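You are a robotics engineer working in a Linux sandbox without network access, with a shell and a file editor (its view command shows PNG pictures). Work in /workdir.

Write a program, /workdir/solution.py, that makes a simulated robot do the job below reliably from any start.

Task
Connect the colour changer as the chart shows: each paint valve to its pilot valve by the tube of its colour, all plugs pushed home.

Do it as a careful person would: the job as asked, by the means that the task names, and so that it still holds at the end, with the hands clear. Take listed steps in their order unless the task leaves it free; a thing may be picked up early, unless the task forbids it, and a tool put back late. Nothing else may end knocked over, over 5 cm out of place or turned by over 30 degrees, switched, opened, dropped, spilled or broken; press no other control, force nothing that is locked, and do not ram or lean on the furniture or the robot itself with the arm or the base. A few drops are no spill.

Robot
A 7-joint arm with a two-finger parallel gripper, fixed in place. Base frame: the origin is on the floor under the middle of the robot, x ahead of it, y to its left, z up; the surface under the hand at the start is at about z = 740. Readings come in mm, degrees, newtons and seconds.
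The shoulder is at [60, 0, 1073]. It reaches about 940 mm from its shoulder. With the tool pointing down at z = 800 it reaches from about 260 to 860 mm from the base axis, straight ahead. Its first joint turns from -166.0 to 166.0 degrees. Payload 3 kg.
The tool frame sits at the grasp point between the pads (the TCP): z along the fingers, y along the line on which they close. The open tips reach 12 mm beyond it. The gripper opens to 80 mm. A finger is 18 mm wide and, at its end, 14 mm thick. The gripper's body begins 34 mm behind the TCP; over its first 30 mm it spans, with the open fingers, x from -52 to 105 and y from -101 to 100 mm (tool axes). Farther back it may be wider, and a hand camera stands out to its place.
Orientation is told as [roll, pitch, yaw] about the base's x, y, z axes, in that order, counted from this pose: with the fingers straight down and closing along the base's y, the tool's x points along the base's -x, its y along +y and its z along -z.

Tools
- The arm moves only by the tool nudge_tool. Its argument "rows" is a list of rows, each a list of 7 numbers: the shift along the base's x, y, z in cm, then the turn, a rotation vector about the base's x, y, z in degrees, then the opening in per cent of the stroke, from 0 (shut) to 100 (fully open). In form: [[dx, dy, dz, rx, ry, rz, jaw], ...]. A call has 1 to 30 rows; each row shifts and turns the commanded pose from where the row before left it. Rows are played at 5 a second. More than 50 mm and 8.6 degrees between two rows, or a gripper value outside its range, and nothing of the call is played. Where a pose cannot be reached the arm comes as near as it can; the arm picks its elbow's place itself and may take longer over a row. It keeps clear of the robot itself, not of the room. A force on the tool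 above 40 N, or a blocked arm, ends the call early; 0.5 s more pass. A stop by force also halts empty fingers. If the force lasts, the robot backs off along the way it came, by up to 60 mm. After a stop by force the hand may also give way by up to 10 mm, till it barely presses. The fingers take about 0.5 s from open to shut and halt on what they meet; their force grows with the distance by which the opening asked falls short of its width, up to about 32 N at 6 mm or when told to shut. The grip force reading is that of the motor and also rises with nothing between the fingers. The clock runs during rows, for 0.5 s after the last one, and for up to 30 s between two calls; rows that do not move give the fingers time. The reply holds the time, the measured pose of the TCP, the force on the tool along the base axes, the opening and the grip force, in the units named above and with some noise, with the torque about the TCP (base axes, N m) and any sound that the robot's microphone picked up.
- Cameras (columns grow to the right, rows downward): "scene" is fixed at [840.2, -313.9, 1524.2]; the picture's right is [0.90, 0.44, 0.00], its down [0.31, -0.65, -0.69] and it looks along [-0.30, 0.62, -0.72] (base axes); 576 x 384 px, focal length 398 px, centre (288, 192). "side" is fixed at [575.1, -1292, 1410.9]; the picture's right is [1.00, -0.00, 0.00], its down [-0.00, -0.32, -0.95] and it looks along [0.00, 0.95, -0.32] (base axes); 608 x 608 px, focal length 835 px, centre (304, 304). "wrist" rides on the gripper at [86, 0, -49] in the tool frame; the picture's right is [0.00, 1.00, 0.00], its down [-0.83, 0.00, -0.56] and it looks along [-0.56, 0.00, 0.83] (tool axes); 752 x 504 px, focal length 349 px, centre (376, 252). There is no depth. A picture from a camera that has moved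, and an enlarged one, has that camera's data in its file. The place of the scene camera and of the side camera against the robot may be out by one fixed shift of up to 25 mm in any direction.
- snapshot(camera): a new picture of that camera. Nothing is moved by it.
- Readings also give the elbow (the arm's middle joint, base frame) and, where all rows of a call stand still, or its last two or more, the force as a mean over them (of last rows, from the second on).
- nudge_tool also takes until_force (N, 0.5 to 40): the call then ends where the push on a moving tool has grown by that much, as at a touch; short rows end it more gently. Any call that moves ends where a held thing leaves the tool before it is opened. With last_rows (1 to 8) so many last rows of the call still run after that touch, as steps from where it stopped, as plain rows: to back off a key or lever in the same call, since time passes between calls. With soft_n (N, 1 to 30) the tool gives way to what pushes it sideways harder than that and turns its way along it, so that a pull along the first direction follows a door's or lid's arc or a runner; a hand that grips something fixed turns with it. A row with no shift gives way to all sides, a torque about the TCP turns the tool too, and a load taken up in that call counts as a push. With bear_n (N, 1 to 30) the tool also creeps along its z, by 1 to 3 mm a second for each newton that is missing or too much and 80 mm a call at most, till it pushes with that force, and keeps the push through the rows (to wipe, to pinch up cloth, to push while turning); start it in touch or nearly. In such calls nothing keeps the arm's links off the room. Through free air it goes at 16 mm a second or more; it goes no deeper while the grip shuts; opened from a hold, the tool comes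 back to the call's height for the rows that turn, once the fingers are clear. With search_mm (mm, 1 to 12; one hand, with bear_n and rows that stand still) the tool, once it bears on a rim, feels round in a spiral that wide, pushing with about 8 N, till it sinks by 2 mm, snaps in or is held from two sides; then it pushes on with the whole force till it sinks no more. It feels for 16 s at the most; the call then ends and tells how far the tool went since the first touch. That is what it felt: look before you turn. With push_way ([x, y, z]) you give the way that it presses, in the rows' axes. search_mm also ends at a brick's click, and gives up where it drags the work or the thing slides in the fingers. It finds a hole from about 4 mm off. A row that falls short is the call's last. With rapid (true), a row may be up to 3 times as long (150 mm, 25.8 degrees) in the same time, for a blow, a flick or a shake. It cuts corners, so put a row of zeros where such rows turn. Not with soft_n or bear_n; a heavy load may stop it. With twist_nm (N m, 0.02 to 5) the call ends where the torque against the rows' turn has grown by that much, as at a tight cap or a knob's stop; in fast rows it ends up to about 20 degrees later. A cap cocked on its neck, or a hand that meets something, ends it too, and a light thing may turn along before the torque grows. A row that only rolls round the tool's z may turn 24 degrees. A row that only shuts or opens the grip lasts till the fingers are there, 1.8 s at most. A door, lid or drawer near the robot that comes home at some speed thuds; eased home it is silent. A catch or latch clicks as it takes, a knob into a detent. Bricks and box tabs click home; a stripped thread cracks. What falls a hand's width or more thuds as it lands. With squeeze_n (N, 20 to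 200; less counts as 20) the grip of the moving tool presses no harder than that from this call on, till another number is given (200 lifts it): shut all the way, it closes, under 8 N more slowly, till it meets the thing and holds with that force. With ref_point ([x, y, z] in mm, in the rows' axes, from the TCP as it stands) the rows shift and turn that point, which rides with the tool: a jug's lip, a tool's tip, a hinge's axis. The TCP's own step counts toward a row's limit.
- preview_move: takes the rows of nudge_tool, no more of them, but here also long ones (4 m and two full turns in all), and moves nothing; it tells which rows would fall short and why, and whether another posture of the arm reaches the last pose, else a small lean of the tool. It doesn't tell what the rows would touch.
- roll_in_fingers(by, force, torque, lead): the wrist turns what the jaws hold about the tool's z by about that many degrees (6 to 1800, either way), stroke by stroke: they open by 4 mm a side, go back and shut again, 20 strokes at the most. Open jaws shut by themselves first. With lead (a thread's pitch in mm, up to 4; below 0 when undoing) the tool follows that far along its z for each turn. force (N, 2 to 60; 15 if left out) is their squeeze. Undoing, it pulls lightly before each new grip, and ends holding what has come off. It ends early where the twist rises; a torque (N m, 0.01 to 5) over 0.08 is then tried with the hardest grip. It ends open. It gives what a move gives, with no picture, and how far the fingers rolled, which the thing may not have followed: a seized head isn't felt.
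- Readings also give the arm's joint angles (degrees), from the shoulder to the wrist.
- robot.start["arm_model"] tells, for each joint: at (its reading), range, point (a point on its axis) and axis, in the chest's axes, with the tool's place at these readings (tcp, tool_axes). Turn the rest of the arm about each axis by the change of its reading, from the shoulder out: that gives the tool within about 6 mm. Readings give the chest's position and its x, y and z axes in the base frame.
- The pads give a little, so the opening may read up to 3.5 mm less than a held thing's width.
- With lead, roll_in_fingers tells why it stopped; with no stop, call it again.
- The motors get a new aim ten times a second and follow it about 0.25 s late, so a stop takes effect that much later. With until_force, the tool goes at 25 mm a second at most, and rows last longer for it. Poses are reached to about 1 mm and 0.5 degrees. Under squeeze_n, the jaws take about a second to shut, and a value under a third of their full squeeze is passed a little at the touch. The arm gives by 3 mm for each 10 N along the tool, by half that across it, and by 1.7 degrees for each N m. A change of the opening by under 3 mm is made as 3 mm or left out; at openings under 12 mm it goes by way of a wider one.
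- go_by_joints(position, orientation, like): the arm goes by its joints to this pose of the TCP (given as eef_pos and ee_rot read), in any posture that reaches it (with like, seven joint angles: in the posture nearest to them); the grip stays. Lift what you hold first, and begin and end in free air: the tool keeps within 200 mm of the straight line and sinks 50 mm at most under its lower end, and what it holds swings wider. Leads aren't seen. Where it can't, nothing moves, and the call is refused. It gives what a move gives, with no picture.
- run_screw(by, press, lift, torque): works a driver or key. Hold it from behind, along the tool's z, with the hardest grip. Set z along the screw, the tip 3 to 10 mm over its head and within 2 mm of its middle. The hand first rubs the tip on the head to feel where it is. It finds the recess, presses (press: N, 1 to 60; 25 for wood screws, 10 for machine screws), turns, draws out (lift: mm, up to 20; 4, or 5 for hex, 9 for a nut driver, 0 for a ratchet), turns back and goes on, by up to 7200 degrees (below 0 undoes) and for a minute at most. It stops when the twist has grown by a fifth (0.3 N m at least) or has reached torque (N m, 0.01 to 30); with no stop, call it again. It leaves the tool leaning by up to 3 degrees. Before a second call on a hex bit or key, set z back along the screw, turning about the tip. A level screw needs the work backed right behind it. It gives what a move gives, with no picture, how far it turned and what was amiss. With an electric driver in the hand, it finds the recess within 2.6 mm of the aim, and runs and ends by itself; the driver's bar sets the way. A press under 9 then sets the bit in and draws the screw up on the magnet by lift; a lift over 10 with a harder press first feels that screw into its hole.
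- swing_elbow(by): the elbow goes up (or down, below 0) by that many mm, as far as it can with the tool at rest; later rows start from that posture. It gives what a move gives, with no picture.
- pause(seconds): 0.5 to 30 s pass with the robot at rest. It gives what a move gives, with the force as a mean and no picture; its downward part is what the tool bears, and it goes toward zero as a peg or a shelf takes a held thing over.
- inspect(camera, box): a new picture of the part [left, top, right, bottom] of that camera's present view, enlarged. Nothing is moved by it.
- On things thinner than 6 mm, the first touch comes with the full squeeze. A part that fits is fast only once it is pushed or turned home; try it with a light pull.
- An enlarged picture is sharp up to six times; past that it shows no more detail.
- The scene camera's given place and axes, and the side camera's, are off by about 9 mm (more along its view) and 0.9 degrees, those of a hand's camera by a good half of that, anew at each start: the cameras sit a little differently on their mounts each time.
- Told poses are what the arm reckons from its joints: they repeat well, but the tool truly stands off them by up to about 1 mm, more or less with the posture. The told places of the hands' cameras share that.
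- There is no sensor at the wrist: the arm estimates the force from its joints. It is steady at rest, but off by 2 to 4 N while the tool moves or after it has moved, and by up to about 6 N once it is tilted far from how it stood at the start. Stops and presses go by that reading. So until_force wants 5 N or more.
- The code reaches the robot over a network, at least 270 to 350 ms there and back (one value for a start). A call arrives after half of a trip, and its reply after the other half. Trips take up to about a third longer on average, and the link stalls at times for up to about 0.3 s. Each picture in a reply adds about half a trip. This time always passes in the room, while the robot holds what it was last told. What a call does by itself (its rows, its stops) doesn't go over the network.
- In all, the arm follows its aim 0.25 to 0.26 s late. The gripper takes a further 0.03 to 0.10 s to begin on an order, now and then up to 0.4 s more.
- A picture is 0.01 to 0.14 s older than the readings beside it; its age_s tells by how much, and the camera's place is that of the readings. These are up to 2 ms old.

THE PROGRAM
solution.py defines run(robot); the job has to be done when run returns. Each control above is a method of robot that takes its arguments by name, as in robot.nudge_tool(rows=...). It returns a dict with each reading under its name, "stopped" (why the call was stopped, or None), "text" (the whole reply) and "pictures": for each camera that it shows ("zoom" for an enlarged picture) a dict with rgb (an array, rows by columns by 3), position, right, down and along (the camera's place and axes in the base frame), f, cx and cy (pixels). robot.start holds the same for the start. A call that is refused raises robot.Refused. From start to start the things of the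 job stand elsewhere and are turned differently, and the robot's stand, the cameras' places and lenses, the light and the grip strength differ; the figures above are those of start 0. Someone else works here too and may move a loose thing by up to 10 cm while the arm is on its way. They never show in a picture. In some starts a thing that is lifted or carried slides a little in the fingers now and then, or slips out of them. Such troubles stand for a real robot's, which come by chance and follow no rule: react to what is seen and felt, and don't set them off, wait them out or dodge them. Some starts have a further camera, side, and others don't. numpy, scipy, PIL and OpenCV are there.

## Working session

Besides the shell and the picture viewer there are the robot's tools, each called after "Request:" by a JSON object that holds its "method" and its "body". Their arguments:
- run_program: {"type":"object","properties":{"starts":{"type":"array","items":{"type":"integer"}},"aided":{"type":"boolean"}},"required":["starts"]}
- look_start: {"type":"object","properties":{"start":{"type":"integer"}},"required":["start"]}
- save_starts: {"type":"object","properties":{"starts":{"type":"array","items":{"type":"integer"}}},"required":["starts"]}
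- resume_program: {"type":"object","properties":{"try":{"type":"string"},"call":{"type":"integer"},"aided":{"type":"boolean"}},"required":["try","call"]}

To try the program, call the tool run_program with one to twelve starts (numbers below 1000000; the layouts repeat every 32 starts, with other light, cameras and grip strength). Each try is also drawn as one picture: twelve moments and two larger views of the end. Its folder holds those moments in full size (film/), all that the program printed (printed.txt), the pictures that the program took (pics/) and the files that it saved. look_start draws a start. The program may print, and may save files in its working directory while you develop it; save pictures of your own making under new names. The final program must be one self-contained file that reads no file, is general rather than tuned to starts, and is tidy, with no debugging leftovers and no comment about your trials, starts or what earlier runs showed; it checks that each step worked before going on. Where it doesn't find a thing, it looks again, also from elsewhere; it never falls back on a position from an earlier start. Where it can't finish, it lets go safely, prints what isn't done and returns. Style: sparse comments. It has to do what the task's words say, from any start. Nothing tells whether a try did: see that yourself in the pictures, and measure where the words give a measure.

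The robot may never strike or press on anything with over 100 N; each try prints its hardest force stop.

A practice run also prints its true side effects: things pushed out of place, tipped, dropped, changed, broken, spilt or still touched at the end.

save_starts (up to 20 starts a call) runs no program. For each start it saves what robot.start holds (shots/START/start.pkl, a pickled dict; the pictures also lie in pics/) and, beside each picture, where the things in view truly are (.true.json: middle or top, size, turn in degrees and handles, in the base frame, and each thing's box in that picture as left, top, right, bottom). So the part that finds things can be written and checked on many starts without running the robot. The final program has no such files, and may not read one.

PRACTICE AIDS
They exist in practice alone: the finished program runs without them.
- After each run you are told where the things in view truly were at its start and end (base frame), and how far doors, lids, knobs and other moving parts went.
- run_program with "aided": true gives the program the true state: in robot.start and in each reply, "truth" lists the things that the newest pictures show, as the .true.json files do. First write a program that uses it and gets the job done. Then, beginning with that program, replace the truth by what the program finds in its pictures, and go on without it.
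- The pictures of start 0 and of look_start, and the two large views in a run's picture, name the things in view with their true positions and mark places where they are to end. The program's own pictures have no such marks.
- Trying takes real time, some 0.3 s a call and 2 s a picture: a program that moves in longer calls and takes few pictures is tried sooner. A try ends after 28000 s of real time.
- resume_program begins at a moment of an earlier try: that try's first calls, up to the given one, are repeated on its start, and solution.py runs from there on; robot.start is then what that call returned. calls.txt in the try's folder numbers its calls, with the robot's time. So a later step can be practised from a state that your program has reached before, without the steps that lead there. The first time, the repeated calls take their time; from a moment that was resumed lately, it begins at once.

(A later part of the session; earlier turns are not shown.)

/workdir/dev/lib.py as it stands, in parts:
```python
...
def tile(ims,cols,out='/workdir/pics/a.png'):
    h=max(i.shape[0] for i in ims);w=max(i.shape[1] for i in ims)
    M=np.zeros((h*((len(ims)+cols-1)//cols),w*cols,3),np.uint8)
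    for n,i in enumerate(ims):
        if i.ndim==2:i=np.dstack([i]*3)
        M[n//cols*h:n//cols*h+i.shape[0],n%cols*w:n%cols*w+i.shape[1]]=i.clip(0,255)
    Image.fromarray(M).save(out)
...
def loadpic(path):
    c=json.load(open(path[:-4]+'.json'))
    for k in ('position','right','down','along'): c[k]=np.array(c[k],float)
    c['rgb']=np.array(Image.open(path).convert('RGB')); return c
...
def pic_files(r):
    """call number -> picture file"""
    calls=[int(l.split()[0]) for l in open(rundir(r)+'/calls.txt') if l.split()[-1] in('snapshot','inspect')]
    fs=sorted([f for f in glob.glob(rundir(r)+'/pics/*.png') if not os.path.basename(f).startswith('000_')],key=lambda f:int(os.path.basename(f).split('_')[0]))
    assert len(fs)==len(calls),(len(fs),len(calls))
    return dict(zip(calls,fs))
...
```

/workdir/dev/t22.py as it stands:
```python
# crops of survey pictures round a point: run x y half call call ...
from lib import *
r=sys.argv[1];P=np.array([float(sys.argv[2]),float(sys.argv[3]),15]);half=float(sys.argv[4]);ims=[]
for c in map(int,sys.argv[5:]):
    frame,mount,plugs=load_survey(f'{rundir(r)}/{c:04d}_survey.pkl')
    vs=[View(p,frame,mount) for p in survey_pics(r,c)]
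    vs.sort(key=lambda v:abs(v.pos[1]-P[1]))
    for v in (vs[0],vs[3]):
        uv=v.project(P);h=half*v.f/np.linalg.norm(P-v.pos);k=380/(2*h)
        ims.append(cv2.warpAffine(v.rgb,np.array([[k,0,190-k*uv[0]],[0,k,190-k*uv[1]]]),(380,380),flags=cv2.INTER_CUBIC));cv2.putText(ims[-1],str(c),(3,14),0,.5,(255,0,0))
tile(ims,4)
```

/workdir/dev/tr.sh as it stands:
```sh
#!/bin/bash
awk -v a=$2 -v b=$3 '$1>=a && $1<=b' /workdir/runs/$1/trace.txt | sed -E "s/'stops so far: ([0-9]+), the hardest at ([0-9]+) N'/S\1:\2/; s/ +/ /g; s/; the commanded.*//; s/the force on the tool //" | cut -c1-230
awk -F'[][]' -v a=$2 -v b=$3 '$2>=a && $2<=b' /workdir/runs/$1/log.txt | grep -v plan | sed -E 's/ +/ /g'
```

View /workdir/pics/a.png

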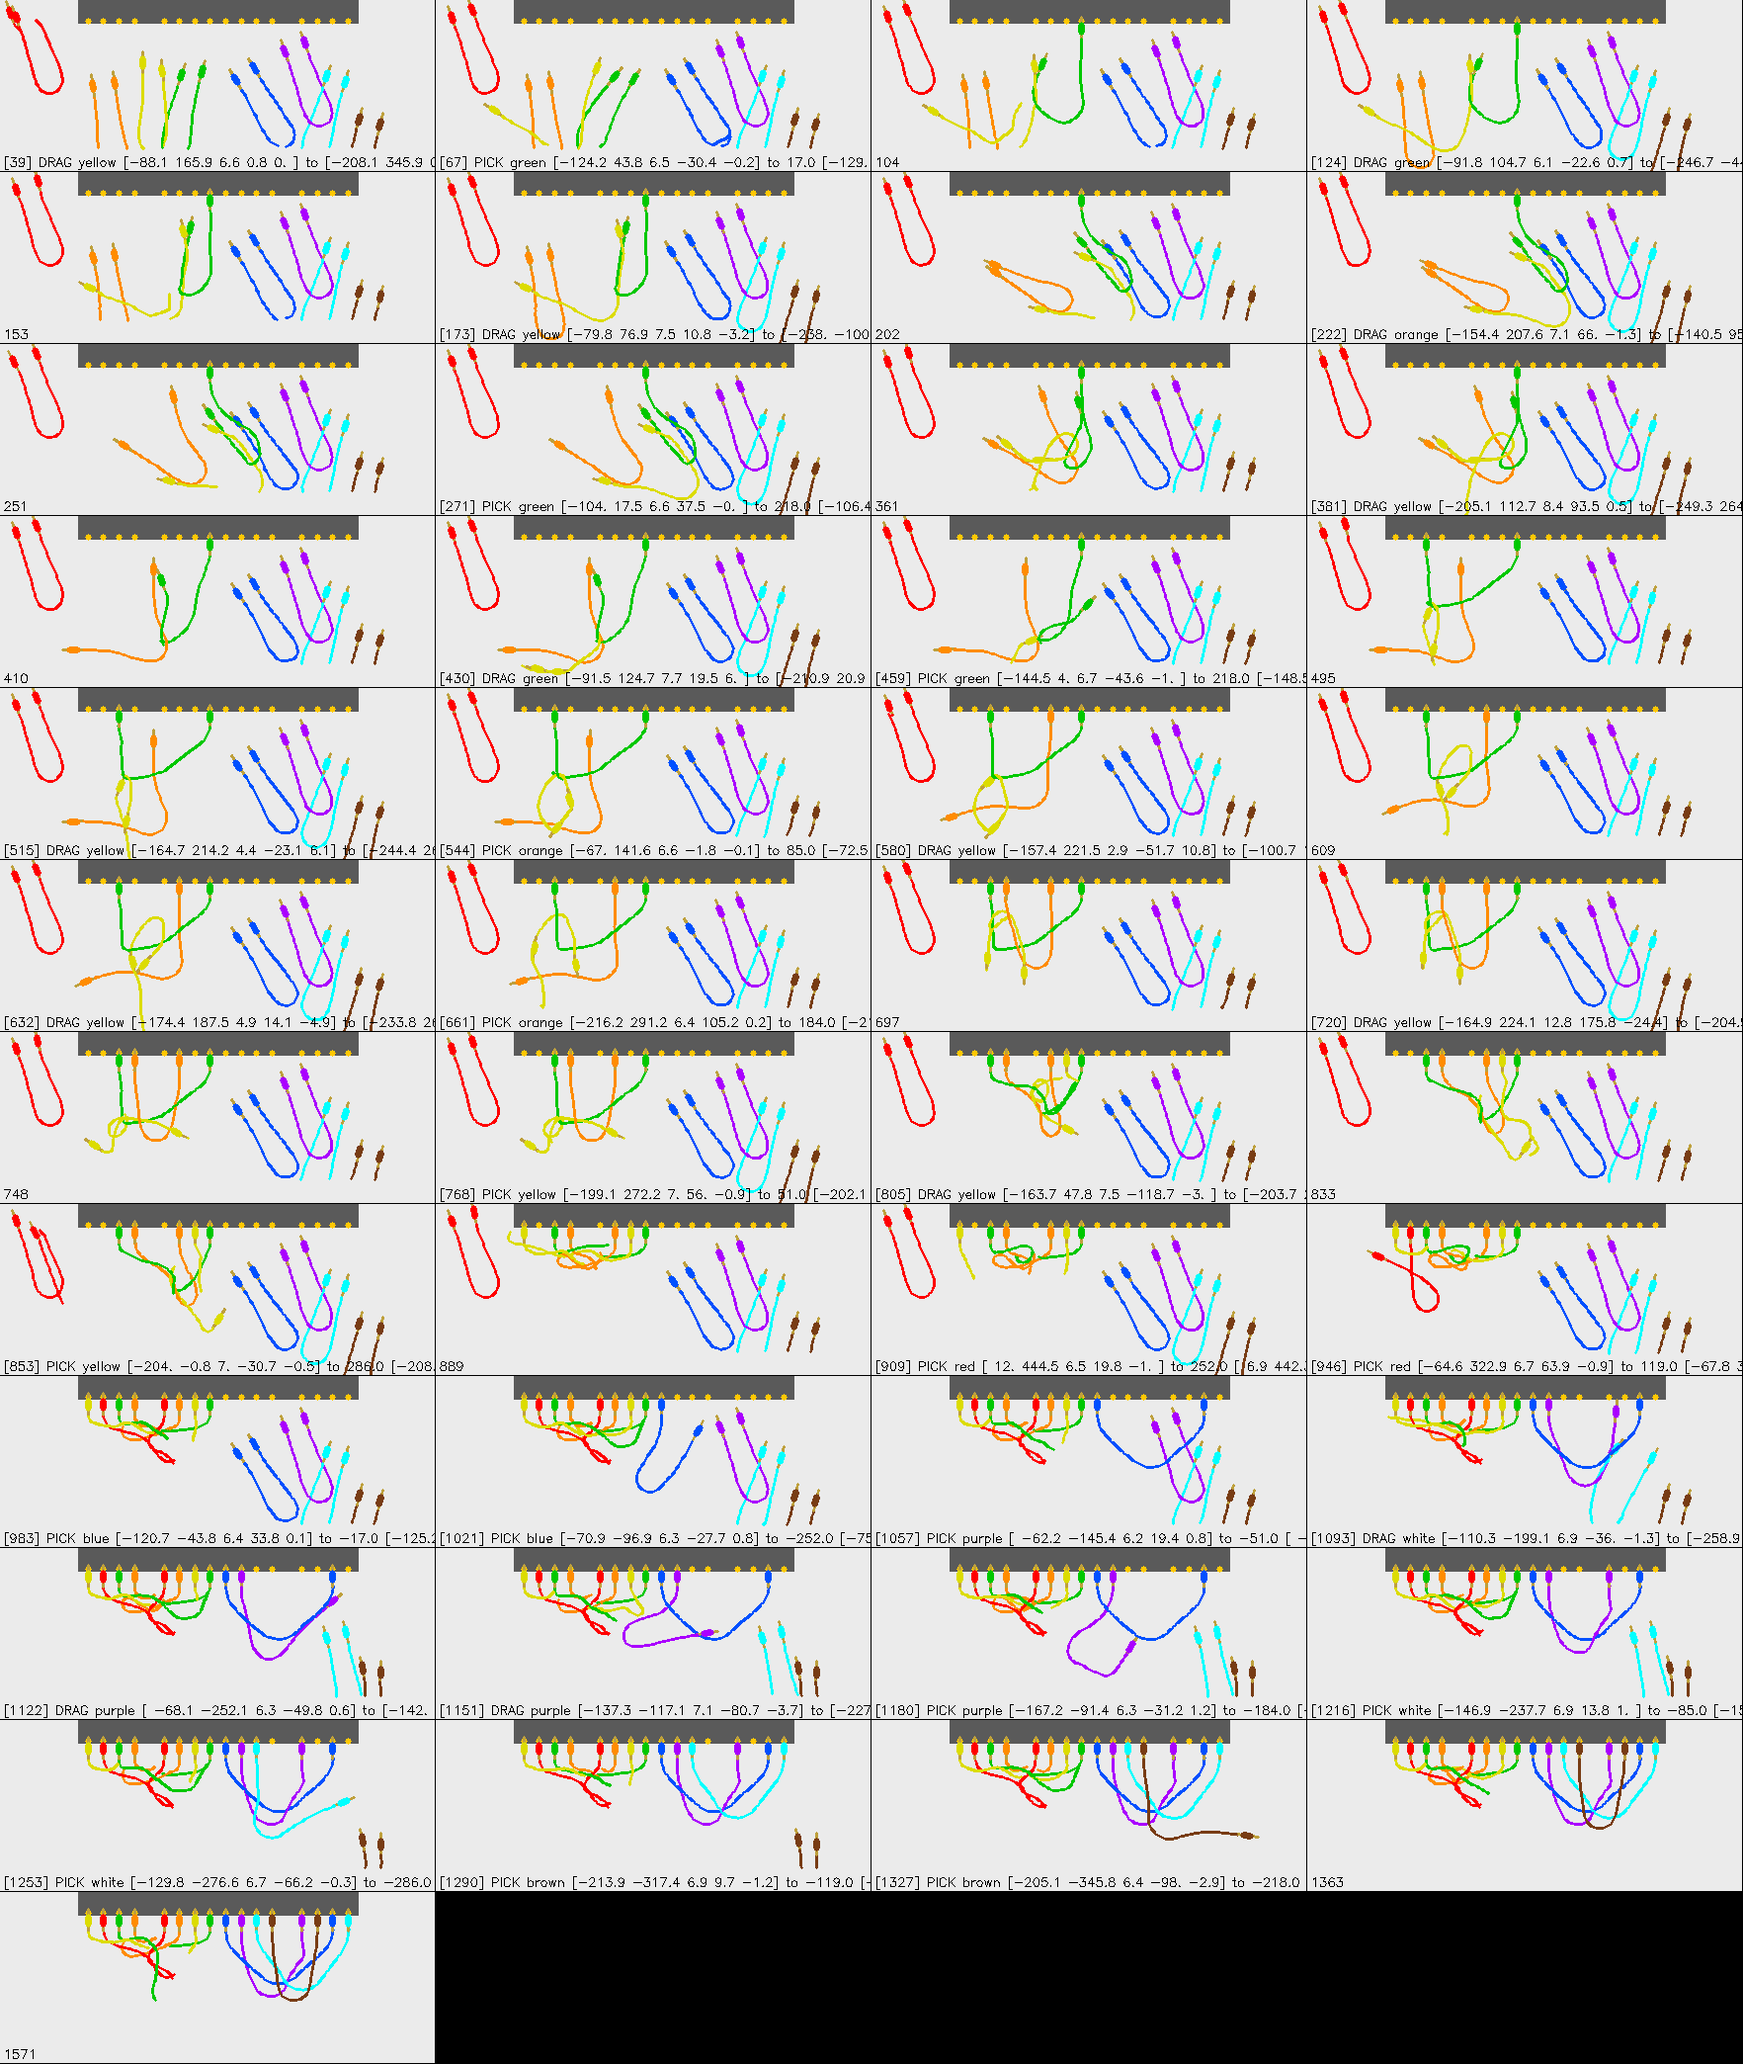

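```bash
cd /workdir/dev && python3 t22.py 013_start23127 -170 90 150 39 67 104 153 202 251 361 410 && ./tr.sh 013_start23127 124 138 && ./tr.sh 013_start23127 271 300
```

```text
125 219.9 [-207.2 91.4 150.3] [ 0.2 0.2 56.4] F [-0.2 -0.4 -0.2] w 80.0 [ 21. 17. 28. 129. -13. 38. -44.] []
126 221.6 [-207.4 92.3 79. ] [ 0.2 0.2 56.4] F [ 0.5 -1.6 -1.7] w 80.0 [ 24. 26. 23. 128. -20. 30. -39.] []
128 223.5 [-207.5 92.1 78.8] [ 0.2 0.2 56.4] F [ 0.4 -0.8 -0.7] w 12.9 [ 24. 26. 23. 128. -20. 30. -39.] []
129 227.8 [-206.4 89.9 12.6] [-0.2 -0.2 56.4] F [ 1.8 -1.3 3.9] w 12.9 [ 28. 35. 17. 125. -26. 22. -35.] []
130 229.1 [-206.5 89.9 13.7] [-0.2 -0.2 56.4] F [ 1.3 -1.4 0.4] w 12.9 [ 28. 35. 17. 125. -26. 22. -35.] []
131 230.3 [-206.5 89.8 13.7] [-0.2 -0.2 56.4] F [ 1.3 -1.3 0.6] w 2.5 [ 28. 35. 17. 125. -26. 22. -35.] []
132 237.5 [-246.3 -44.7 29.9] [-0.2 -0.2 56.5] F [ 2.1 1.6 -0.9] w 2.5 [ 12. 30. 18. 132. -25. 21. -50.] []
133 239.6 [-246.3 -45.3 16.4] [-0.2 -0.2 56.6] F [1.9 0.5 1.2] w 2.5 [ 13. 32. 16. 132. -26. 19. -49.] []
134 240.9 [-246.3 -45.3 16.4] [-0.2 -0.2 56.6] F [ 0.3 -0.1 1. ] w 13.6 [ 13. 32. 16. 132. -26. 19. -49.] []
135 242.7 [-247.1 -46.1 71.1] [-0.2 -0.2 56.5] F [ 1.7 -0.1 -0.6] w 13.6 [ 8. 24. 22. 134. -21. 25. -54.] []
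136 244.1 [-247.1 -46.1 71. ] [-0.2 -0.2 56.6] F [ 1.1 -0.6 -0.5] w 80.0 [ 8. 24. 22. 134. -21. 25. -54.] []
137 247.3 [-247.5 -46.5 129.2] [-0.2 -0.2 56.5] F [-0.1 -0.2 -0.8] w 80.0 [ 4. 15. 28. 136. -13. 32. -59.] []
138 249.9 [-124.1 -330.1 223.1] [-11.4 13.8 0. ] F [ 0.5 -0.4 -0.7] w 80.0 [ 13. 45. 6. 67. -22. 77. -22.] []
[124] SURVEY2 15 seated 1 latched 1
[124] DRAG green [-91.8 104.7 6.1 -22.6 0.7] to [-246.7 -44. 56.5] [-206.7 91. 13.4] 56.5 0.0 True cost 3.75 0.1
[127] hover tube 1.0 -0.45
[129] down [-0.1 -0.9 -0.8] [ 1.8 -1.3 3.9]
[131] shut 2.5
[132] shifted [-246.3 -44.7 29.9] [ 2.1 1.6 -0.9] 2.5
272 489.0 [-127.3 -1.4 149.8] [ 0.2 -25.1 37.4] F [-0.7 -0.3 -0.9] w 79.8 [ -9. 32. 46. 124. -8. 17. -46.] []
273 490.7 [-127.3 -0.8 73.3] [ 0.2 -25.1 37.3] F [-0.2 0.2 1.2] w 79.8 [ -1. 41. 37. 122. -12. 10. -45.] []
275 492.7 [-127.3 -0.8 73.4] [ 0.2 -25. 37.4] F [-0.4 0.2 1.4] w 17.7 [ -1. 41. 37. 122. -12. 10. -45.] []
276 496.8 [-106.1 15.3 17.9] [ -0.2 -25.1 37.5] F [-2.2 -3.5 4. ] w 17.7 [ 8. 49. 30. 115. -14. 6. -44.] []
277 498.3 [-106. 15.2 17.5] [ -0.3 -25.1 37.6] F [-0.7 -2. 4.4] w 11.5 [ 8. 49. 30. 115. -14. 6. -44.] []
278 502.6 [-70. 217.8 75.8] [ 0.1 -25.1 -0.1] F [ 1.6 -1.9 -0.1] w 11.5 [ 71. 41. -12. 110. 3. 6. 15.] []
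279 503.7 [-42.4 217.7 65.8] [ 0.1 -25.1 -0.1] F [ 0. -0.7 -0.8] w 11.5 [ 69. 46. -11. 103. 3. 8. 14.] []
280 505.5 [-43.1 217.8 32.2] [ 0.1 -25.1 -0.1] F [ 0.2 -1.1 -1. ] w 11.5 [ 68. 50. -10. 101. 4. 6. 15.] []
282 507.7 [-38.8 217.7 49.4] [ 0.1 -25. -0.1] F [-0.1 -1.9 -0.3] w 11.5 [ 68. 48. -10. 101. 3. 8. 14.] []
283 509.1 [-33.6 218.6 49.7] [ 0.1 -25.1 -0.1] F [ 0. -2.1 -0.8] w 11.5 [ 68. 49. -10. 99. 3. 8. 14.] []
284 510.6 [-34.1 217.7 50. ] [ 0.1 -25.1 -0.1] F [-0.6 -1. -1.1] w 11.5 [ 68. 49. -10. 100. 3. 8. 14.] []
285 513.0 [-25.9 218.5 49.8] [ 0. -24.7 0. ] F [-1.2 -1.3 -0.4] w 11.5 [ 67. 50. -10. 97. 3. 10. 14.] ["stopped in row 8: changed by as much as was asked
286 514.5 [-25.9 218.5 49.8] [ -0.3 -24.6 0.2] F [-1.1 -0.4 -1.1] w 11.5 [ 68. 50. -10. 97. 3. 10. 14.] ["stopped in row 4: changed by as much as was asked
287 515.9 [-39.1 217.6 52.8] [ 0.1 -25. 0. ] F [ 1.8 -0.1 -1.7] w 11.5 [ 68. 48. -10. 101. 3. 8. 14.] []
288 517.4 [-34.2 217.5 52.3] [ 0.1 -25. 0. ] F [-0.4 -2.1 -1.2] w 11.5 [ 68. 48. -10. 100. 3. 8. 14.] []
289 518.8 [-34. 218.2 53.3] [ 0.1 -24.9 0. ] F [-2. -3. -1.2] w 11.5 [ 68. 48. -10. 100. 3. 9. 14.] []
290 520.4 [-33.7 218.4 52.6] [ 0. -24.5 0. ] F [-2.7 -1.6 -0.5] w 11.5 [ 68. 48. -10. 99. 3. 9. 14.] ["stopped in row 4: changed by as much as was asked
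291 521.9 [-33.7 218.9 53.2] [ -0.3 -25. 0.2] F [-0.8 -0.3 -1.3] w 11.5 [ 68. 48. -11. 99. 3. 9. 15.] ["stopped in row 4: changed by as much as was asked
292 523.2 [-38.7 217. 49.6] [ -0.3 -24.9 0.2] F [ 0. -0.7 -0.2] w 11.5 [ 68. 48. -11. 101. 3. 8. 15.] []
293 524.6 [-34.2 217. 50.2] [ -0.3 -24.9 0.2] F [-0.6 -0.7 -1.3] w 11.5 [ 68. 49. -11. 100. 3. 8. 15.] []
294 526.1 [-33.5 217.9 50.2] [ -0.3 -24.9 0.2] F [-1.1 0.5 -1. ] w 11.5 [ 68. 49. -11. 99. 3. 8. 15.] []
295 527.7 [-32.8 218.5 49.2] [ -0.3 -24.9 0.2] F [ 0.4 -0.1 -2.2] w 11.5 [ 68. 49. -11. 99. 3. 9. 15.] ["stopped in row 4: changed by as much as was asked
296 529.3 [-32.9 218.3 49.4] [ -0.3 -25. 0.2] F [-1.3 -1. 0.5] w 11.5 [ 68. 49. -11. 99. 3. 8. 15.] ["stopped in row 4: changed by as much as was asked
297 530.6 [-39. 218.4 47.6] [ -0.3 -24.9 0.2] F [ 0.1 -2.3 -0.3] w 11.5 [ 68. 49. -11. 100. 3. 8. 15.] []
298 532.0 [-33. 217.9 47.9] [ -0.3 -24.9 0.2] F [-0.9 -1.8 -0.5] w 11.5 [ 68. 49. -11. 99. 3. 8. 15.] []
299 533.7 [-32.4 217.9 47.1] [ -0.4 -24.6 0.3] F [-1.3 -0.8 -1.1] w 11.5 [ 68. 49. -10. 99. 3. 9. 15.] ["stopped in row 4: changed by as much as was asked
300 535.2 [-32.4 218.1 47.2] [ 0.1 -24.9 0.1] F [-2.1 -1.6 -1. ] w 11.5 [ 67. 49. -10. 99. 3. 8. 15.] ["stopped in row 4: changed by as much as was asked
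[271] SURVEY2 16 seated 1 latched 1
[271] PICK green [-104. 17.5 6.6 37.5 -0. ] to 218.0 [-106.4 15.7 15.7] 37.52 25.0 False cost 2.99 2.99
[274] hover [ 1. 0.7 -0.9 0.2 0. ] -0.07 0.89 0.66
[276] down [ 0.2 -0.3 2.2] [-2.2 -3.5 4. ]
[277] shut 11.5
[281] held ring 0.51 [ 0. -0.2 0.1] front 0.91 [13. -0.3 -1.3] rear 0.23 [-13. -0.1 -1.9]
[285] entry [ 2.1 0.5 -0.2] [-1.2 -1.3 -0.4] True
[286] entry [ 2.1 0.5 -0.2] [-1.1 -0.4 -1.1] True
[286] MISS
[290] entry [-5.7 0.3 0.2] [-2.7 -1.6 -0.5] True
[291] entry [-5.7 0.8 0.8] [-0.8 -0.3 -1.3] True
[295] entry [-4.8 0.5 -0.8] [ 0.4 -0.1 -2.2] True
[296] entry [-4.9 0.3 -0.6] [-1.3 -1. 0.5] True
[296] MISS
[299] entry [-4.4 -0.1 -0.5] [-1.3 -0.8 -1.1] True
[300] entry [-4.4 0.1 -0.4] [-2.1 -1.6 -1. ] True
```

View /workdir/pics/a.png

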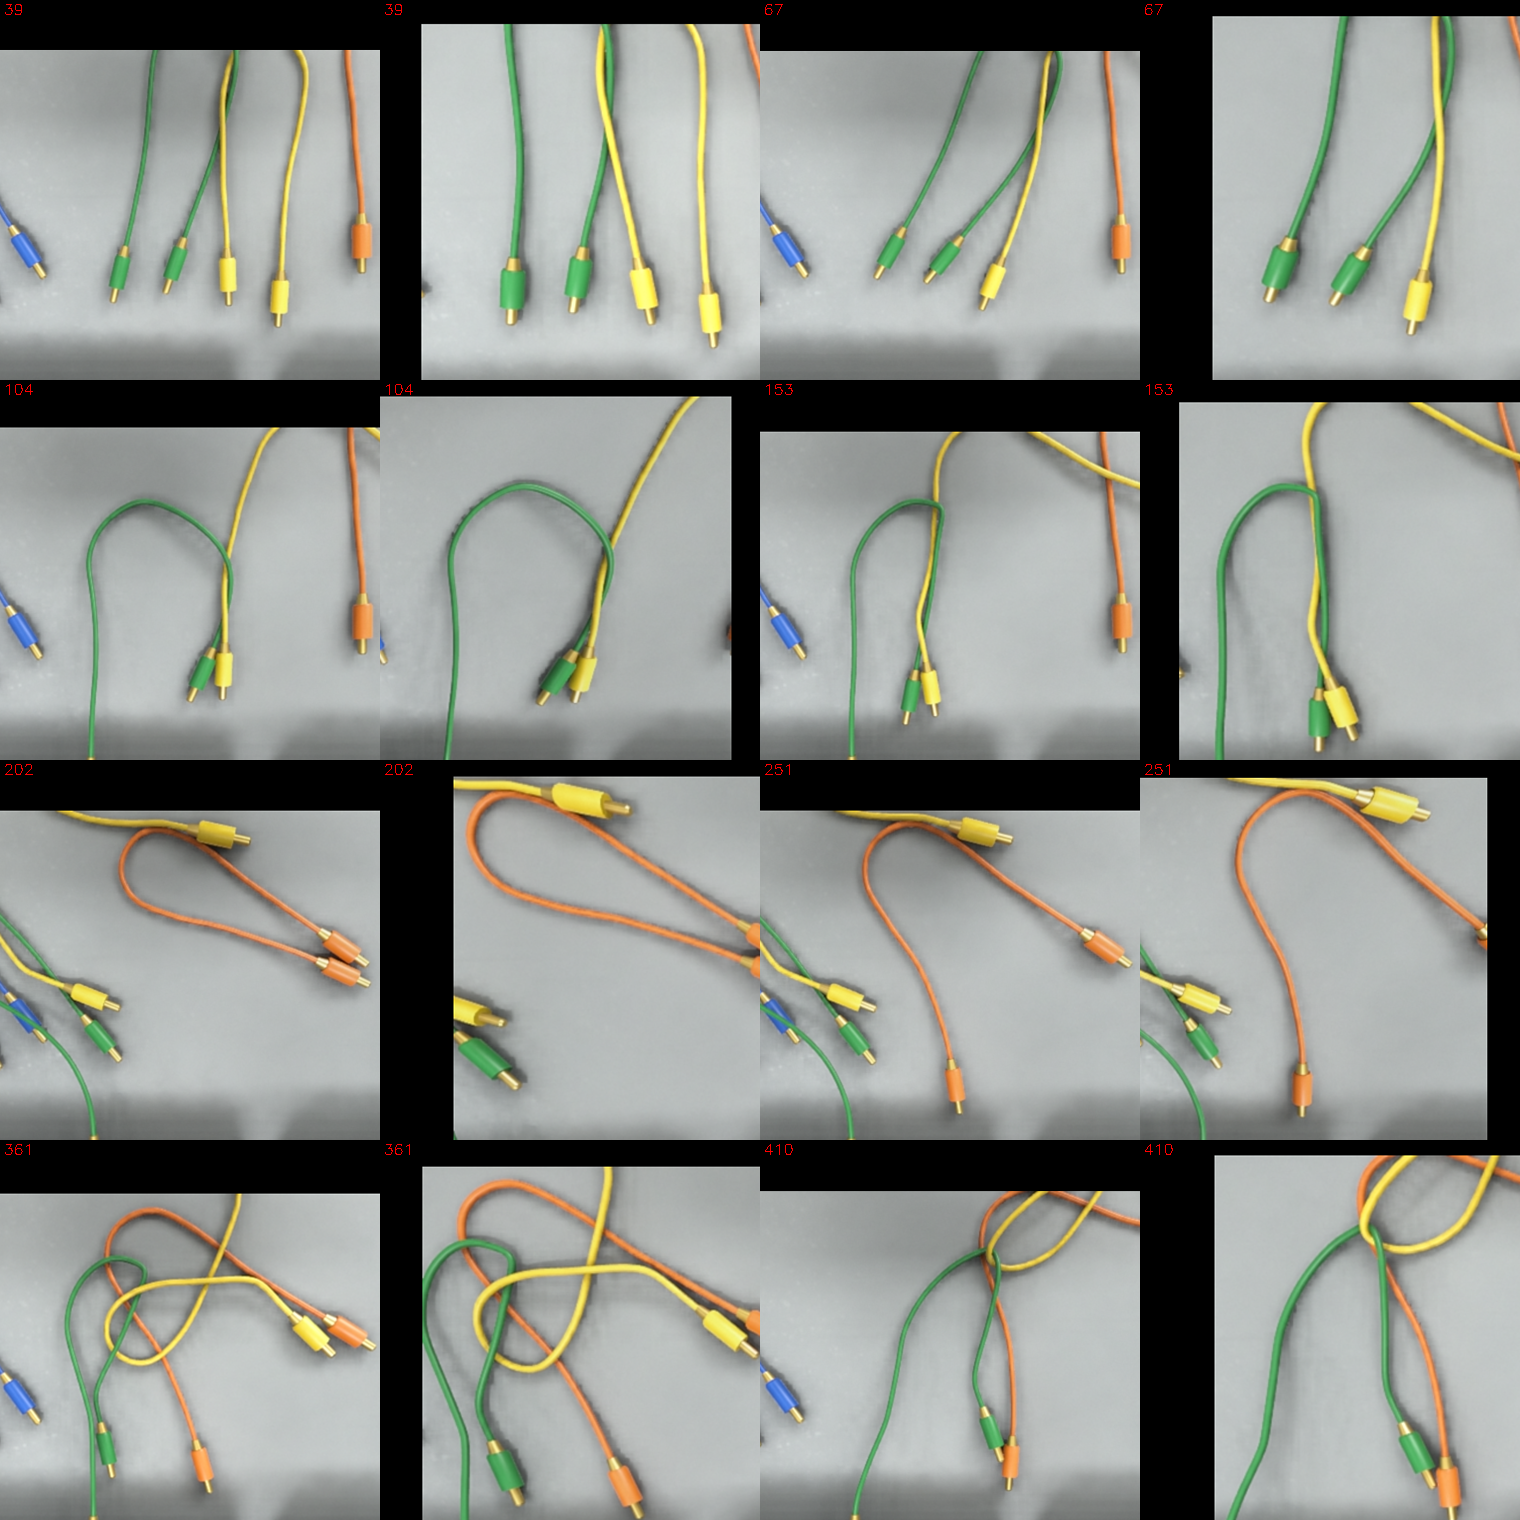

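```bash
cd /workdir/dev && python3 - <<'EOF'
from lib import *
F=pic_files('013_start23127')
ims=[cv2.resize(loadpic(f)['rgb'],(600,402)) for c,f in F.items() if 272<c<340]
tile(ims,2)
EOF
./tr.sh 013_start23127 301 345 | cut -c1-130; ./tr.sh 013_start23127 1364 1385 | cut -c1-170
```

```text
301 536.4 [-38.8 218. 51.1] [ 0.1 -24.9 0.1] F [-0.6 -2.3 -1.9] w 11.5 [ 68. 48. -10. 101. 3. 8. 15.] []
302 537.9 [-34.4 217.9 50.6] [ 0.1 -24.9 0.1] F [-0.8 -1.3 -0.7] w 11.5 [ 68. 49. -10. 99. 3. 8. 15.] []
303 539.3 [-33.8 217.8 50.4] [ 0.1 -24.9 0.1] F [-1.4 -1. -0.5] w 11.5 [ 68. 49. -10. 99. 3. 8. 15.] []
304 540.9 [-32.9 218.2 49.9] [ 0.1 -24.9 0.1] F [-0.6 -1. 0. ] w 11.5 [ 67. 49. -10. 99. 3. 8. 15.] ["stopped in row 4: changed by
305 542.5 [-32.7 218.2 49.9] [ 0.1 -24.9 0.1] F [-1.1 -0.4 -0.6] w 11.5 [ 67. 49. -10. 99. 3. 8. 15.] ["stopped in row 3: changed 
306 543.7 [-38.5 217.6 54.6] [ 0.1 -24.9 0.1] F [ 0.1 -0.9 -1.6] w 11.5 [ 68. 48. -10. 101. 3. 8. 15.] []
307 545.1 [-34.1 217.9 54.3] [ 0.1 -24.9 0.1] F [-0.2 -1.2 -0.9] w 11.5 [ 68. 48. -10. 100. 3. 9. 15.] []
308 546.9 [-32.9 218.2 54.8] [ 0.1 -24.9 0.1] F [-2.3 0.8 -0.5] w 11.5 [ 68. 48. -10. 99. 3. 9. 15.] ["stopped in row 5: changed b
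309 548.3 [-32.8 218.2 54.9] [ 0.1 -24.9 0.1] F [-1.1 -1.3 0.8] w 11.5 [ 67. 48. -10. 99. 3. 9. 15.] ["stopped in row 3: changed b
310 549.5 [-38.3 217.9 49.6] [ 0.1 -24.9 0.1] F [-0.6 -0.3 -1.6] w 11.5 [ 68. 48. -10. 100. 3. 8. 15.] []
311 551.0 [-33.3 217.7 49.6] [ 0.1 -24.9 0.1] F [-0.6 -1.6 -0.2] w 11.5 [ 67. 49. -10. 99. 3. 8. 15.] []
312 552.6 [-32.6 218. 49.6] [ 0.1 -24.9 0.1] F [ 0.2 -1.1 -1.2] w 11.5 [ 67. 49. -10. 99. 3. 8. 15.] ["stopped in row 4: changed b
313 554.1 [-32.6 217.9 49.6] [ 0.1 -24.9 0.1] F [-1.5 -1.3 0.2] w 11.5 [ 67. 49. -10. 99. 2. 8. 15.] ["stopped in row 4: changed b
314 555.3 [-39.3 217.7 50.5] [ 0.1 -24.9 0.1] F [ 0.6 -1.3 -0.8] w 11.5 [ 68. 48. -10. 101. 2. 8. 15.] []
315 557.0 [-42.1 217.7 32.6] [ -0.3 -25.2 -0.3] F [ 0.1 -0.3 -0.2] w 11.5 [ 68. 50. -11. 100. 3. 6. 16.] []
317 559.1 [-38.7 217.7 48.5] [ -0.3 -25.2 -0.3] F [-0.2 -0.8 -1.3] w 11.5 [ 68. 48. -11. 101. 2. 7. 16.] []
318 560.5 [-34.2 217.7 48.6] [ -0.3 -25.2 -0.3] F [-1.6 -1.8 -0.4] w 11.5 [ 68. 49. -11. 100. 2. 8. 16.] []
319 562.2 [-32.1 218.2 48.5] [ -0.3 -25.2 -0.3] F [-3.5 -1. 0. ] w 11.5 [ 68. 49. -11. 99. 2. 8. 16.] ["stopped in row 4: changed 
320 563.8 [-32.1 218.2 48.5] [ -0.3 -25.3 -0.3] F [-0.9 -0.2 -2. ] w 11.5 [ 68. 49. -11. 99. 2. 8. 16.] ["stopped in row 4: change
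321 565.1 [-39.3 217.4 44. ] [ -0.3 -25.2 -0.3] F [-1.3 -0.6 0. ] w 11.5 [ 68. 49. -11. 100. 2. 7. 16.] []
322 566.5 [-34.1 218.2 44.3] [ -0.3 -25.2 -0.3] F [-0.8 -0.4 -1.4] w 11.5 [ 68. 50. -11. 99. 2. 8. 16.] []
323 568.6 [-29. 218.7 42.2] [ -0.4 -24.7 -0.1] F [-3.3 0.6 -2.3] w 11.5 [ 68. 50. -10. 97. 2. 9. 16.] ["stopped in row 6: changed 
324 570.2 [-28.8 218.6 42.4] [ -0.3 -24.6 0.1] F [-2.1 0.7 -3.4] w 11.5 [ 67. 50. -10. 97. 2. 9. 15.] ["stopped in row 4: changed 
325 571.7 [-39.1 216.5 51.6] [ -0.3 -25.2 0.1] F [ 0.7 -0.4 -2.3] w 11.5 [ 68. 48. -11. 101. 2. 7. 16.] []
326 573.2 [-34.4 216.3 51.9] [ -0.3 -25.2 0.1] F [-0.1 -1.3 -1.4] w 11.5 [ 68. 48. -10. 100. 2. 8. 15.] []
327 574.6 [-33.6 218.3 50.3] [ -0.3 -25.3 0.1] F [-0.2 -1.2 -0.5] w 11.5 [ 68. 49. -11. 100. 2. 8. 16.] []
328 576.4 [-32.1 218.7 50.4] [ -0.3 -25.3 0.1] F [-1.3 -1.1 1. ] w 11.5 [ 68. 49. -10. 99. 2. 8. 16.] ["stopped in row 5: changed 
329 577.9 [-32. 218.6 50.6] [ -0.3 -25.3 0.1] F [-1.5 -1.3 0.7] w 11.5 [ 68. 49. -10. 99. 2. 8. 16.] ["stopped in row 3: changed b
330 579.1 [-38.6 217.9 47.7] [ -0.3 -25.3 0.1] F [-0. 0.1 -0.8] w 11.5 [ 68. 49. -11. 101. 2. 7. 16.] []
331 580.5 [-33.7 217.8 47.3] [ -0.3 -25.3 0.1] F [-0.1 -1.1 -0.9] w 11.5 [ 68. 49. -10. 99. 2. 8. 16.] []
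332 582.3 [-31.7 217.5 46.3] [ -0.3 -25.2 0.1] F [-0.4 -0.9 -0.8] w 11.5 [ 68. 50. -10. 99. 2. 8. 16.] ["stopped in row 5: changed
333 583.9 [-31.6 217.6 46.6] [ -0.3 -25. 0. ] F [-0.4 -1.5 -1.6] w 11.5 [ 68. 50. -10. 99. 2. 8. 16.] ["stopped in row 4: changed 
334 585.3 [-39. 218.4 56.8] [ -0.3 -25. 0. ] F [ 0.1 -2.1 -0.8] w 11.5 [ 68. 47. -11. 101. 2. 8. 16.] []
335 586.7 [-33.9 218.2 56.6] [ -0.3 -25. 0. ] F [-1.5 -1.5 0.6] w 11.5 [ 68. 48. -11. 100. 2. 9. 16.] []
336 588.1 [-33.9 218.2 56.7] [ -0.3 -25. 0. ] F [-1.5 -1.3 0.7] w 11.5 [ 68. 48. -11. 100. 2. 9. 16.] []
337 590.0 [-31.1 217.2 55.6] [ -0.3 -24.9 0. ] F [-3.1 -0. -0.7] w 11.5 [ 68. 48. -10. 99. 2. 9. 16.] ["stopped in row 5: changed 
338 591.7 [-31.3 217.7 55.9] [ -0.4 -24.7 0. ] F [-2.3 -0.6 -0.2] w 11.5 [ 68. 48. -10. 99. 2. 10. 16.] ["stopped in row 4: change
339 593.1 [-39. 217.8 49.3] [ 0. -25. -0.2] F [ 1.3 0.8 -0.3] w 11.5 [ 68. 48. -10. 101. 2. 8. 16.] []
340 597.6 [-105.5 15.7 35.6] [ 0.3 -25.4 37.2] F [ 0.1 -1.5 -0.2] w 11.5 [ 5. 48. 32. 116. -17. 8. -41.] []
341 600.0 [-104. 15.2 19.1] [ 0.2 -25.3 37.2] F [-1. -0.8 5.1] w 11.5 [ 6. 50. 31. 114. -17. 6. -41.] []
342 601.8 [-104.1 15.3 19.3] [ 0.3 -25.3 37.2] F [-0.5 -1.6 0. ] w 19.3 [ 6. 50. 31. 114. -17. 6. -41.] []
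343 603.4 [-121.8 0.8 69.1] [ 0.3 -25.3 37.2] F [ 0.6 -1.2 -2. ] w 19.3 [ -1. 43. 37. 120. -16. 9. -42.] []
344 604.9 [-121.6 0.6 69.3] [ 0.3 -25.3 37.2] F [ 0.4 -1.1 -1.6] w 80.0 [ -1. 43. 37. 120. -16. 10. -42.] []
345 608.1 [-120.7 0.9 129.5] [ 0.3 -25.3 37.2] F [-0.1 -0.4 -1.1] w 80.0 [ -7. 36. 44. 122. -13. 15. -42.] []
[304] entry [-4.9 0.1 -0.1] [-0.6 -1. 0. ] True
[305] entry [-4.8 0.1 -0.1] [-1.1 -0.4 -0.6] True
[305] MISS
[308] entry [-4.9 0.1 0. ] [-2.3 0.8 -0.5] True
[309] entry [-4.8 0.2 0.1] [-1.1 -1.3 0.8] True
[312] entry [-4.6 -0. -0.4] [ 0.2 -1.1 -1.2] True
[313] entry [-4.6 -0.2 -0.4] [-1.5 -1.3 0.2] True
[313] MISS
[316] held ring 0.52 [ 0. -0.1 -0.1] front 0.49 [13. -1.1 -1.4] rear 0.0 [-13. 0. 0.]
[319] entry [-4.1 0.3 -0.4] [-3.5 -1. 0. ] True
[320] entry [-4.1 0.3 -0.4] [-0.9 -0.2 -2. ] True
[320] MISS
[323] entry [-1. 0.7 -1.9] [-3.3 0.6 -2.3] True
[324] entry [-0.8 0.7 -1.7] [-2.1 0.7 -3.4] True
[324] MISS
[328] entry [-4.1 0.7 0.3] [-1.3 -1.1 1. ] True
[329] entry [-4. 0.7 0.5] [-1.5 -1.3 0.7] True
[329] MISS
[332] entry [-3.7 -0.4 -1.4] [-0.4 -0.9 -0.8] True
[333] entry [-3.6 -0.3 -1.1] [-0.4 -1.5 -1.6] True
[333] MISS
[337] entry [-3.1 -0.7 -0.5] [-3.1 -0. -0.7] True
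[338] entry [-3.3 -0.2 -0.2] [-2.3 -0.6 -0.2] True
[338] MISS
[339] ENTER FAILED 11.5 None
1364 2389.4 [ -44.2 -286.1 149.4] [ 0.1 -24.6 0.1] F [ 1.4 -0.1 -1.3] w 79.6 [ -8. 50. 32. 86. -20. 29. -20.] []
1365 2391.8 [ -44.4 -286.7 93.7] [ 0. -24.7 0.1] F [-0.2 -0.4 -1.6] w 18.4 [ -6. 56. 29. 84. -22. 24. -20.] []
1366 2395.5 [ -23.3 -286.2 48. ] [ 0. -24.7 0.1] F [-0.6 -0.6 1.3] w 18.4 [ -2. 64. 27. 75. -22. 25. -20.] []
1367 2396.9 [ -23.5 -285.9 48.1] [ -0.3 -25.1 0.3] F [-1.2 -0.4 1.3] w 11.5 [ -2. 64. 27. 75. -22. 24. -20.] []
1368 2398.9 [ -21.1 -286. 47.7] [ -0.1 -24.2 0.3] F [-29. 6.9 6.5] w 11.7 [ -1. 65. 27. 74. -22. 26. -20.] []
1369 2401.0 [ -19.2 -285.8 47.5] [ 0.1 -24.3 0.4] F [-1.7 -0.3 -0.3] w 11.7 [ -1. 65. 27. 73. -22. 26. -21.] [S1:40, 'stopped in row 6: passed its limit at 40 N (the read
1370 2403.2 [ -19. -285.9 47.6] [ 0.2 -24. 0.5] F [-5.2 0.8 1.6] w 11.7 [ -1. 65. 27. 73. -22. 27. -21.] [S2:44, 'stopped in row 6: passed its limit at 44 N (the readings
1371 2404.3 [ -19. -285.8 47.6] [ 0.2 -24. 0.4] F [-5.4 0.2 1.3] w 11.7 [ -1. 65. 27. 73. -22. 27. -21.] [S2:44]
1372 2406.0 [ -19.2 -285.8 47.5] [ 0.2 -24. 0.4] F [-0.6 -1.1 -1.1] w 18.6 [ -1. 65. 27. 73. -22. 26. -21.] [S2:44]
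1373 2407.6 [ -41.5 -285.4 96.7] [ 0.2 -24. 0.4] F [ 1.1 -0.4 -1.1] w 18.6 [ -5. 56. 29. 83. -21. 26. -20.] [S2:44]
1374 2409.0 [ -41.4 -285.9 97.2] [ 0.2 -24. 0.4] F [ 0.5 -0.2 -1. ] w 79.8 [ -5. 56. 29. 83. -21. 26. -20.] [S2:44]
1375 2411.1 [ -41.3 -285.3 129.5] [ 0.2 -24. 0.4] F [ 0.1 0.6 -1.8] w 79.8 [ -6. 53. 30. 84. -20. 28. -20.] [S2:44]
1376 2412.5 [ -43.8 -251.4 148.9] [ 0. -25.1 -0.1] F [ 0.5 -0.9 0. ] w 79.8 [ -5. 47. 30. 91. -20. 25. -17.] [S2:44]
1377 2414.1 [ -43.9 -251.7 93.6] [ 0.1 -25. -0.1] F [ 0.7 -0.4 -0.4] w 18.6 [ -3. 53. 27. 89. -21. 21. -17.] [S2:44]
1378 2417.8 [ -23.1 -251.6 47.7] [ 0.1 -24.9 -0.1] F [-0.3 -1.1 1. ] w 18.6 [ 1. 61. 25. 80. -22. 21. -17.] [S2:44]
1379 2419.2 [ -23.1 -251.5 48. ] [ 0.1 -24.9 -0.1] F [-0.4 -0.1 0.8] w 11.5 [ 1. 61. 25. 81. -22. 21. -17.] [S2:44]
1380 2421.4 [ -19.6 -251.9 47.7] [ 0.2 -24.2 0. ] F [-23.8 5. 3.6] w 11.5 [ 1. 62. 25. 79. -21. 23. -17.] [S2:44]
1381 2423.2 [ -18.5 -251.6 47.5] [ 0.2 -24.3 0. ] F [-2. 2.4 1. ] w 11.5 [ 1. 62. 25. 79. -21. 22. -17.] [S3:44, 'stopped in row 6: passed its limit at 40 N (the readings
1382 2425.3 [ -17.8 -251.6 47.6] [ 0.1 -24.4 0.1] F [-3.7 3. 2.8] w 11.5 [ 1. 62. 25. 78. -21. 22. -17.] [S4:44, 'stopped in row 6: passed its limit at 40 N (the readings
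1383 2426.3 [ -17.8 -251.6 47.6] [ 0.1 -24.4 0. ] F [-5.9 2. 3.8] w 11.5 [ 1. 62. 25. 78. -21. 22. -17.] [S4:44]
1384 2428.3 [ -17.8 -251.5 47.6] [ 0.1 -24.4 0. ] F [-0.1 -0. 0.2] w 18.4 [ 1. 62. 25. 79. -21. 22. -17.] [S4:44]
1385 2430.1 [ -40. -251.7 97.5] [ 0.1 -24.4 0. ] F [ 0.4 0.1 -1.2] w 18.4 [ -2. 53. 27. 88. -20. 22. -17.] [S4:44]
[1367] press -286.0 [ -23.5 -285.9 48.1] 11.5
[1368] push [ -21.1 -286. 47.7] [-29. 6.9 6.5] 11.7 set() False
[1369] push [ -19.2 -285.8 47.5] [-1.7 -0.3 -0.3] 11.7 set() True
[1370] push [ -19. -285.9 47.6] [-5.2 0.8 1.6] 11.7 set() True
[1379] press -252.0 [ -23.1 -251.5 48. ] 11.5
[1380] push [ -19.6 -251.9 47.7] [-23.8 5. 3.6] 11.5 set() False
[1381] push [ -18.5 -251.6 47.5] [-2. 2.4 1. ] 11.5 set() True
[1382] push [ -17.8 -251.6 47.6] [-3.7 3. 2.8] 11.5 set() True
```

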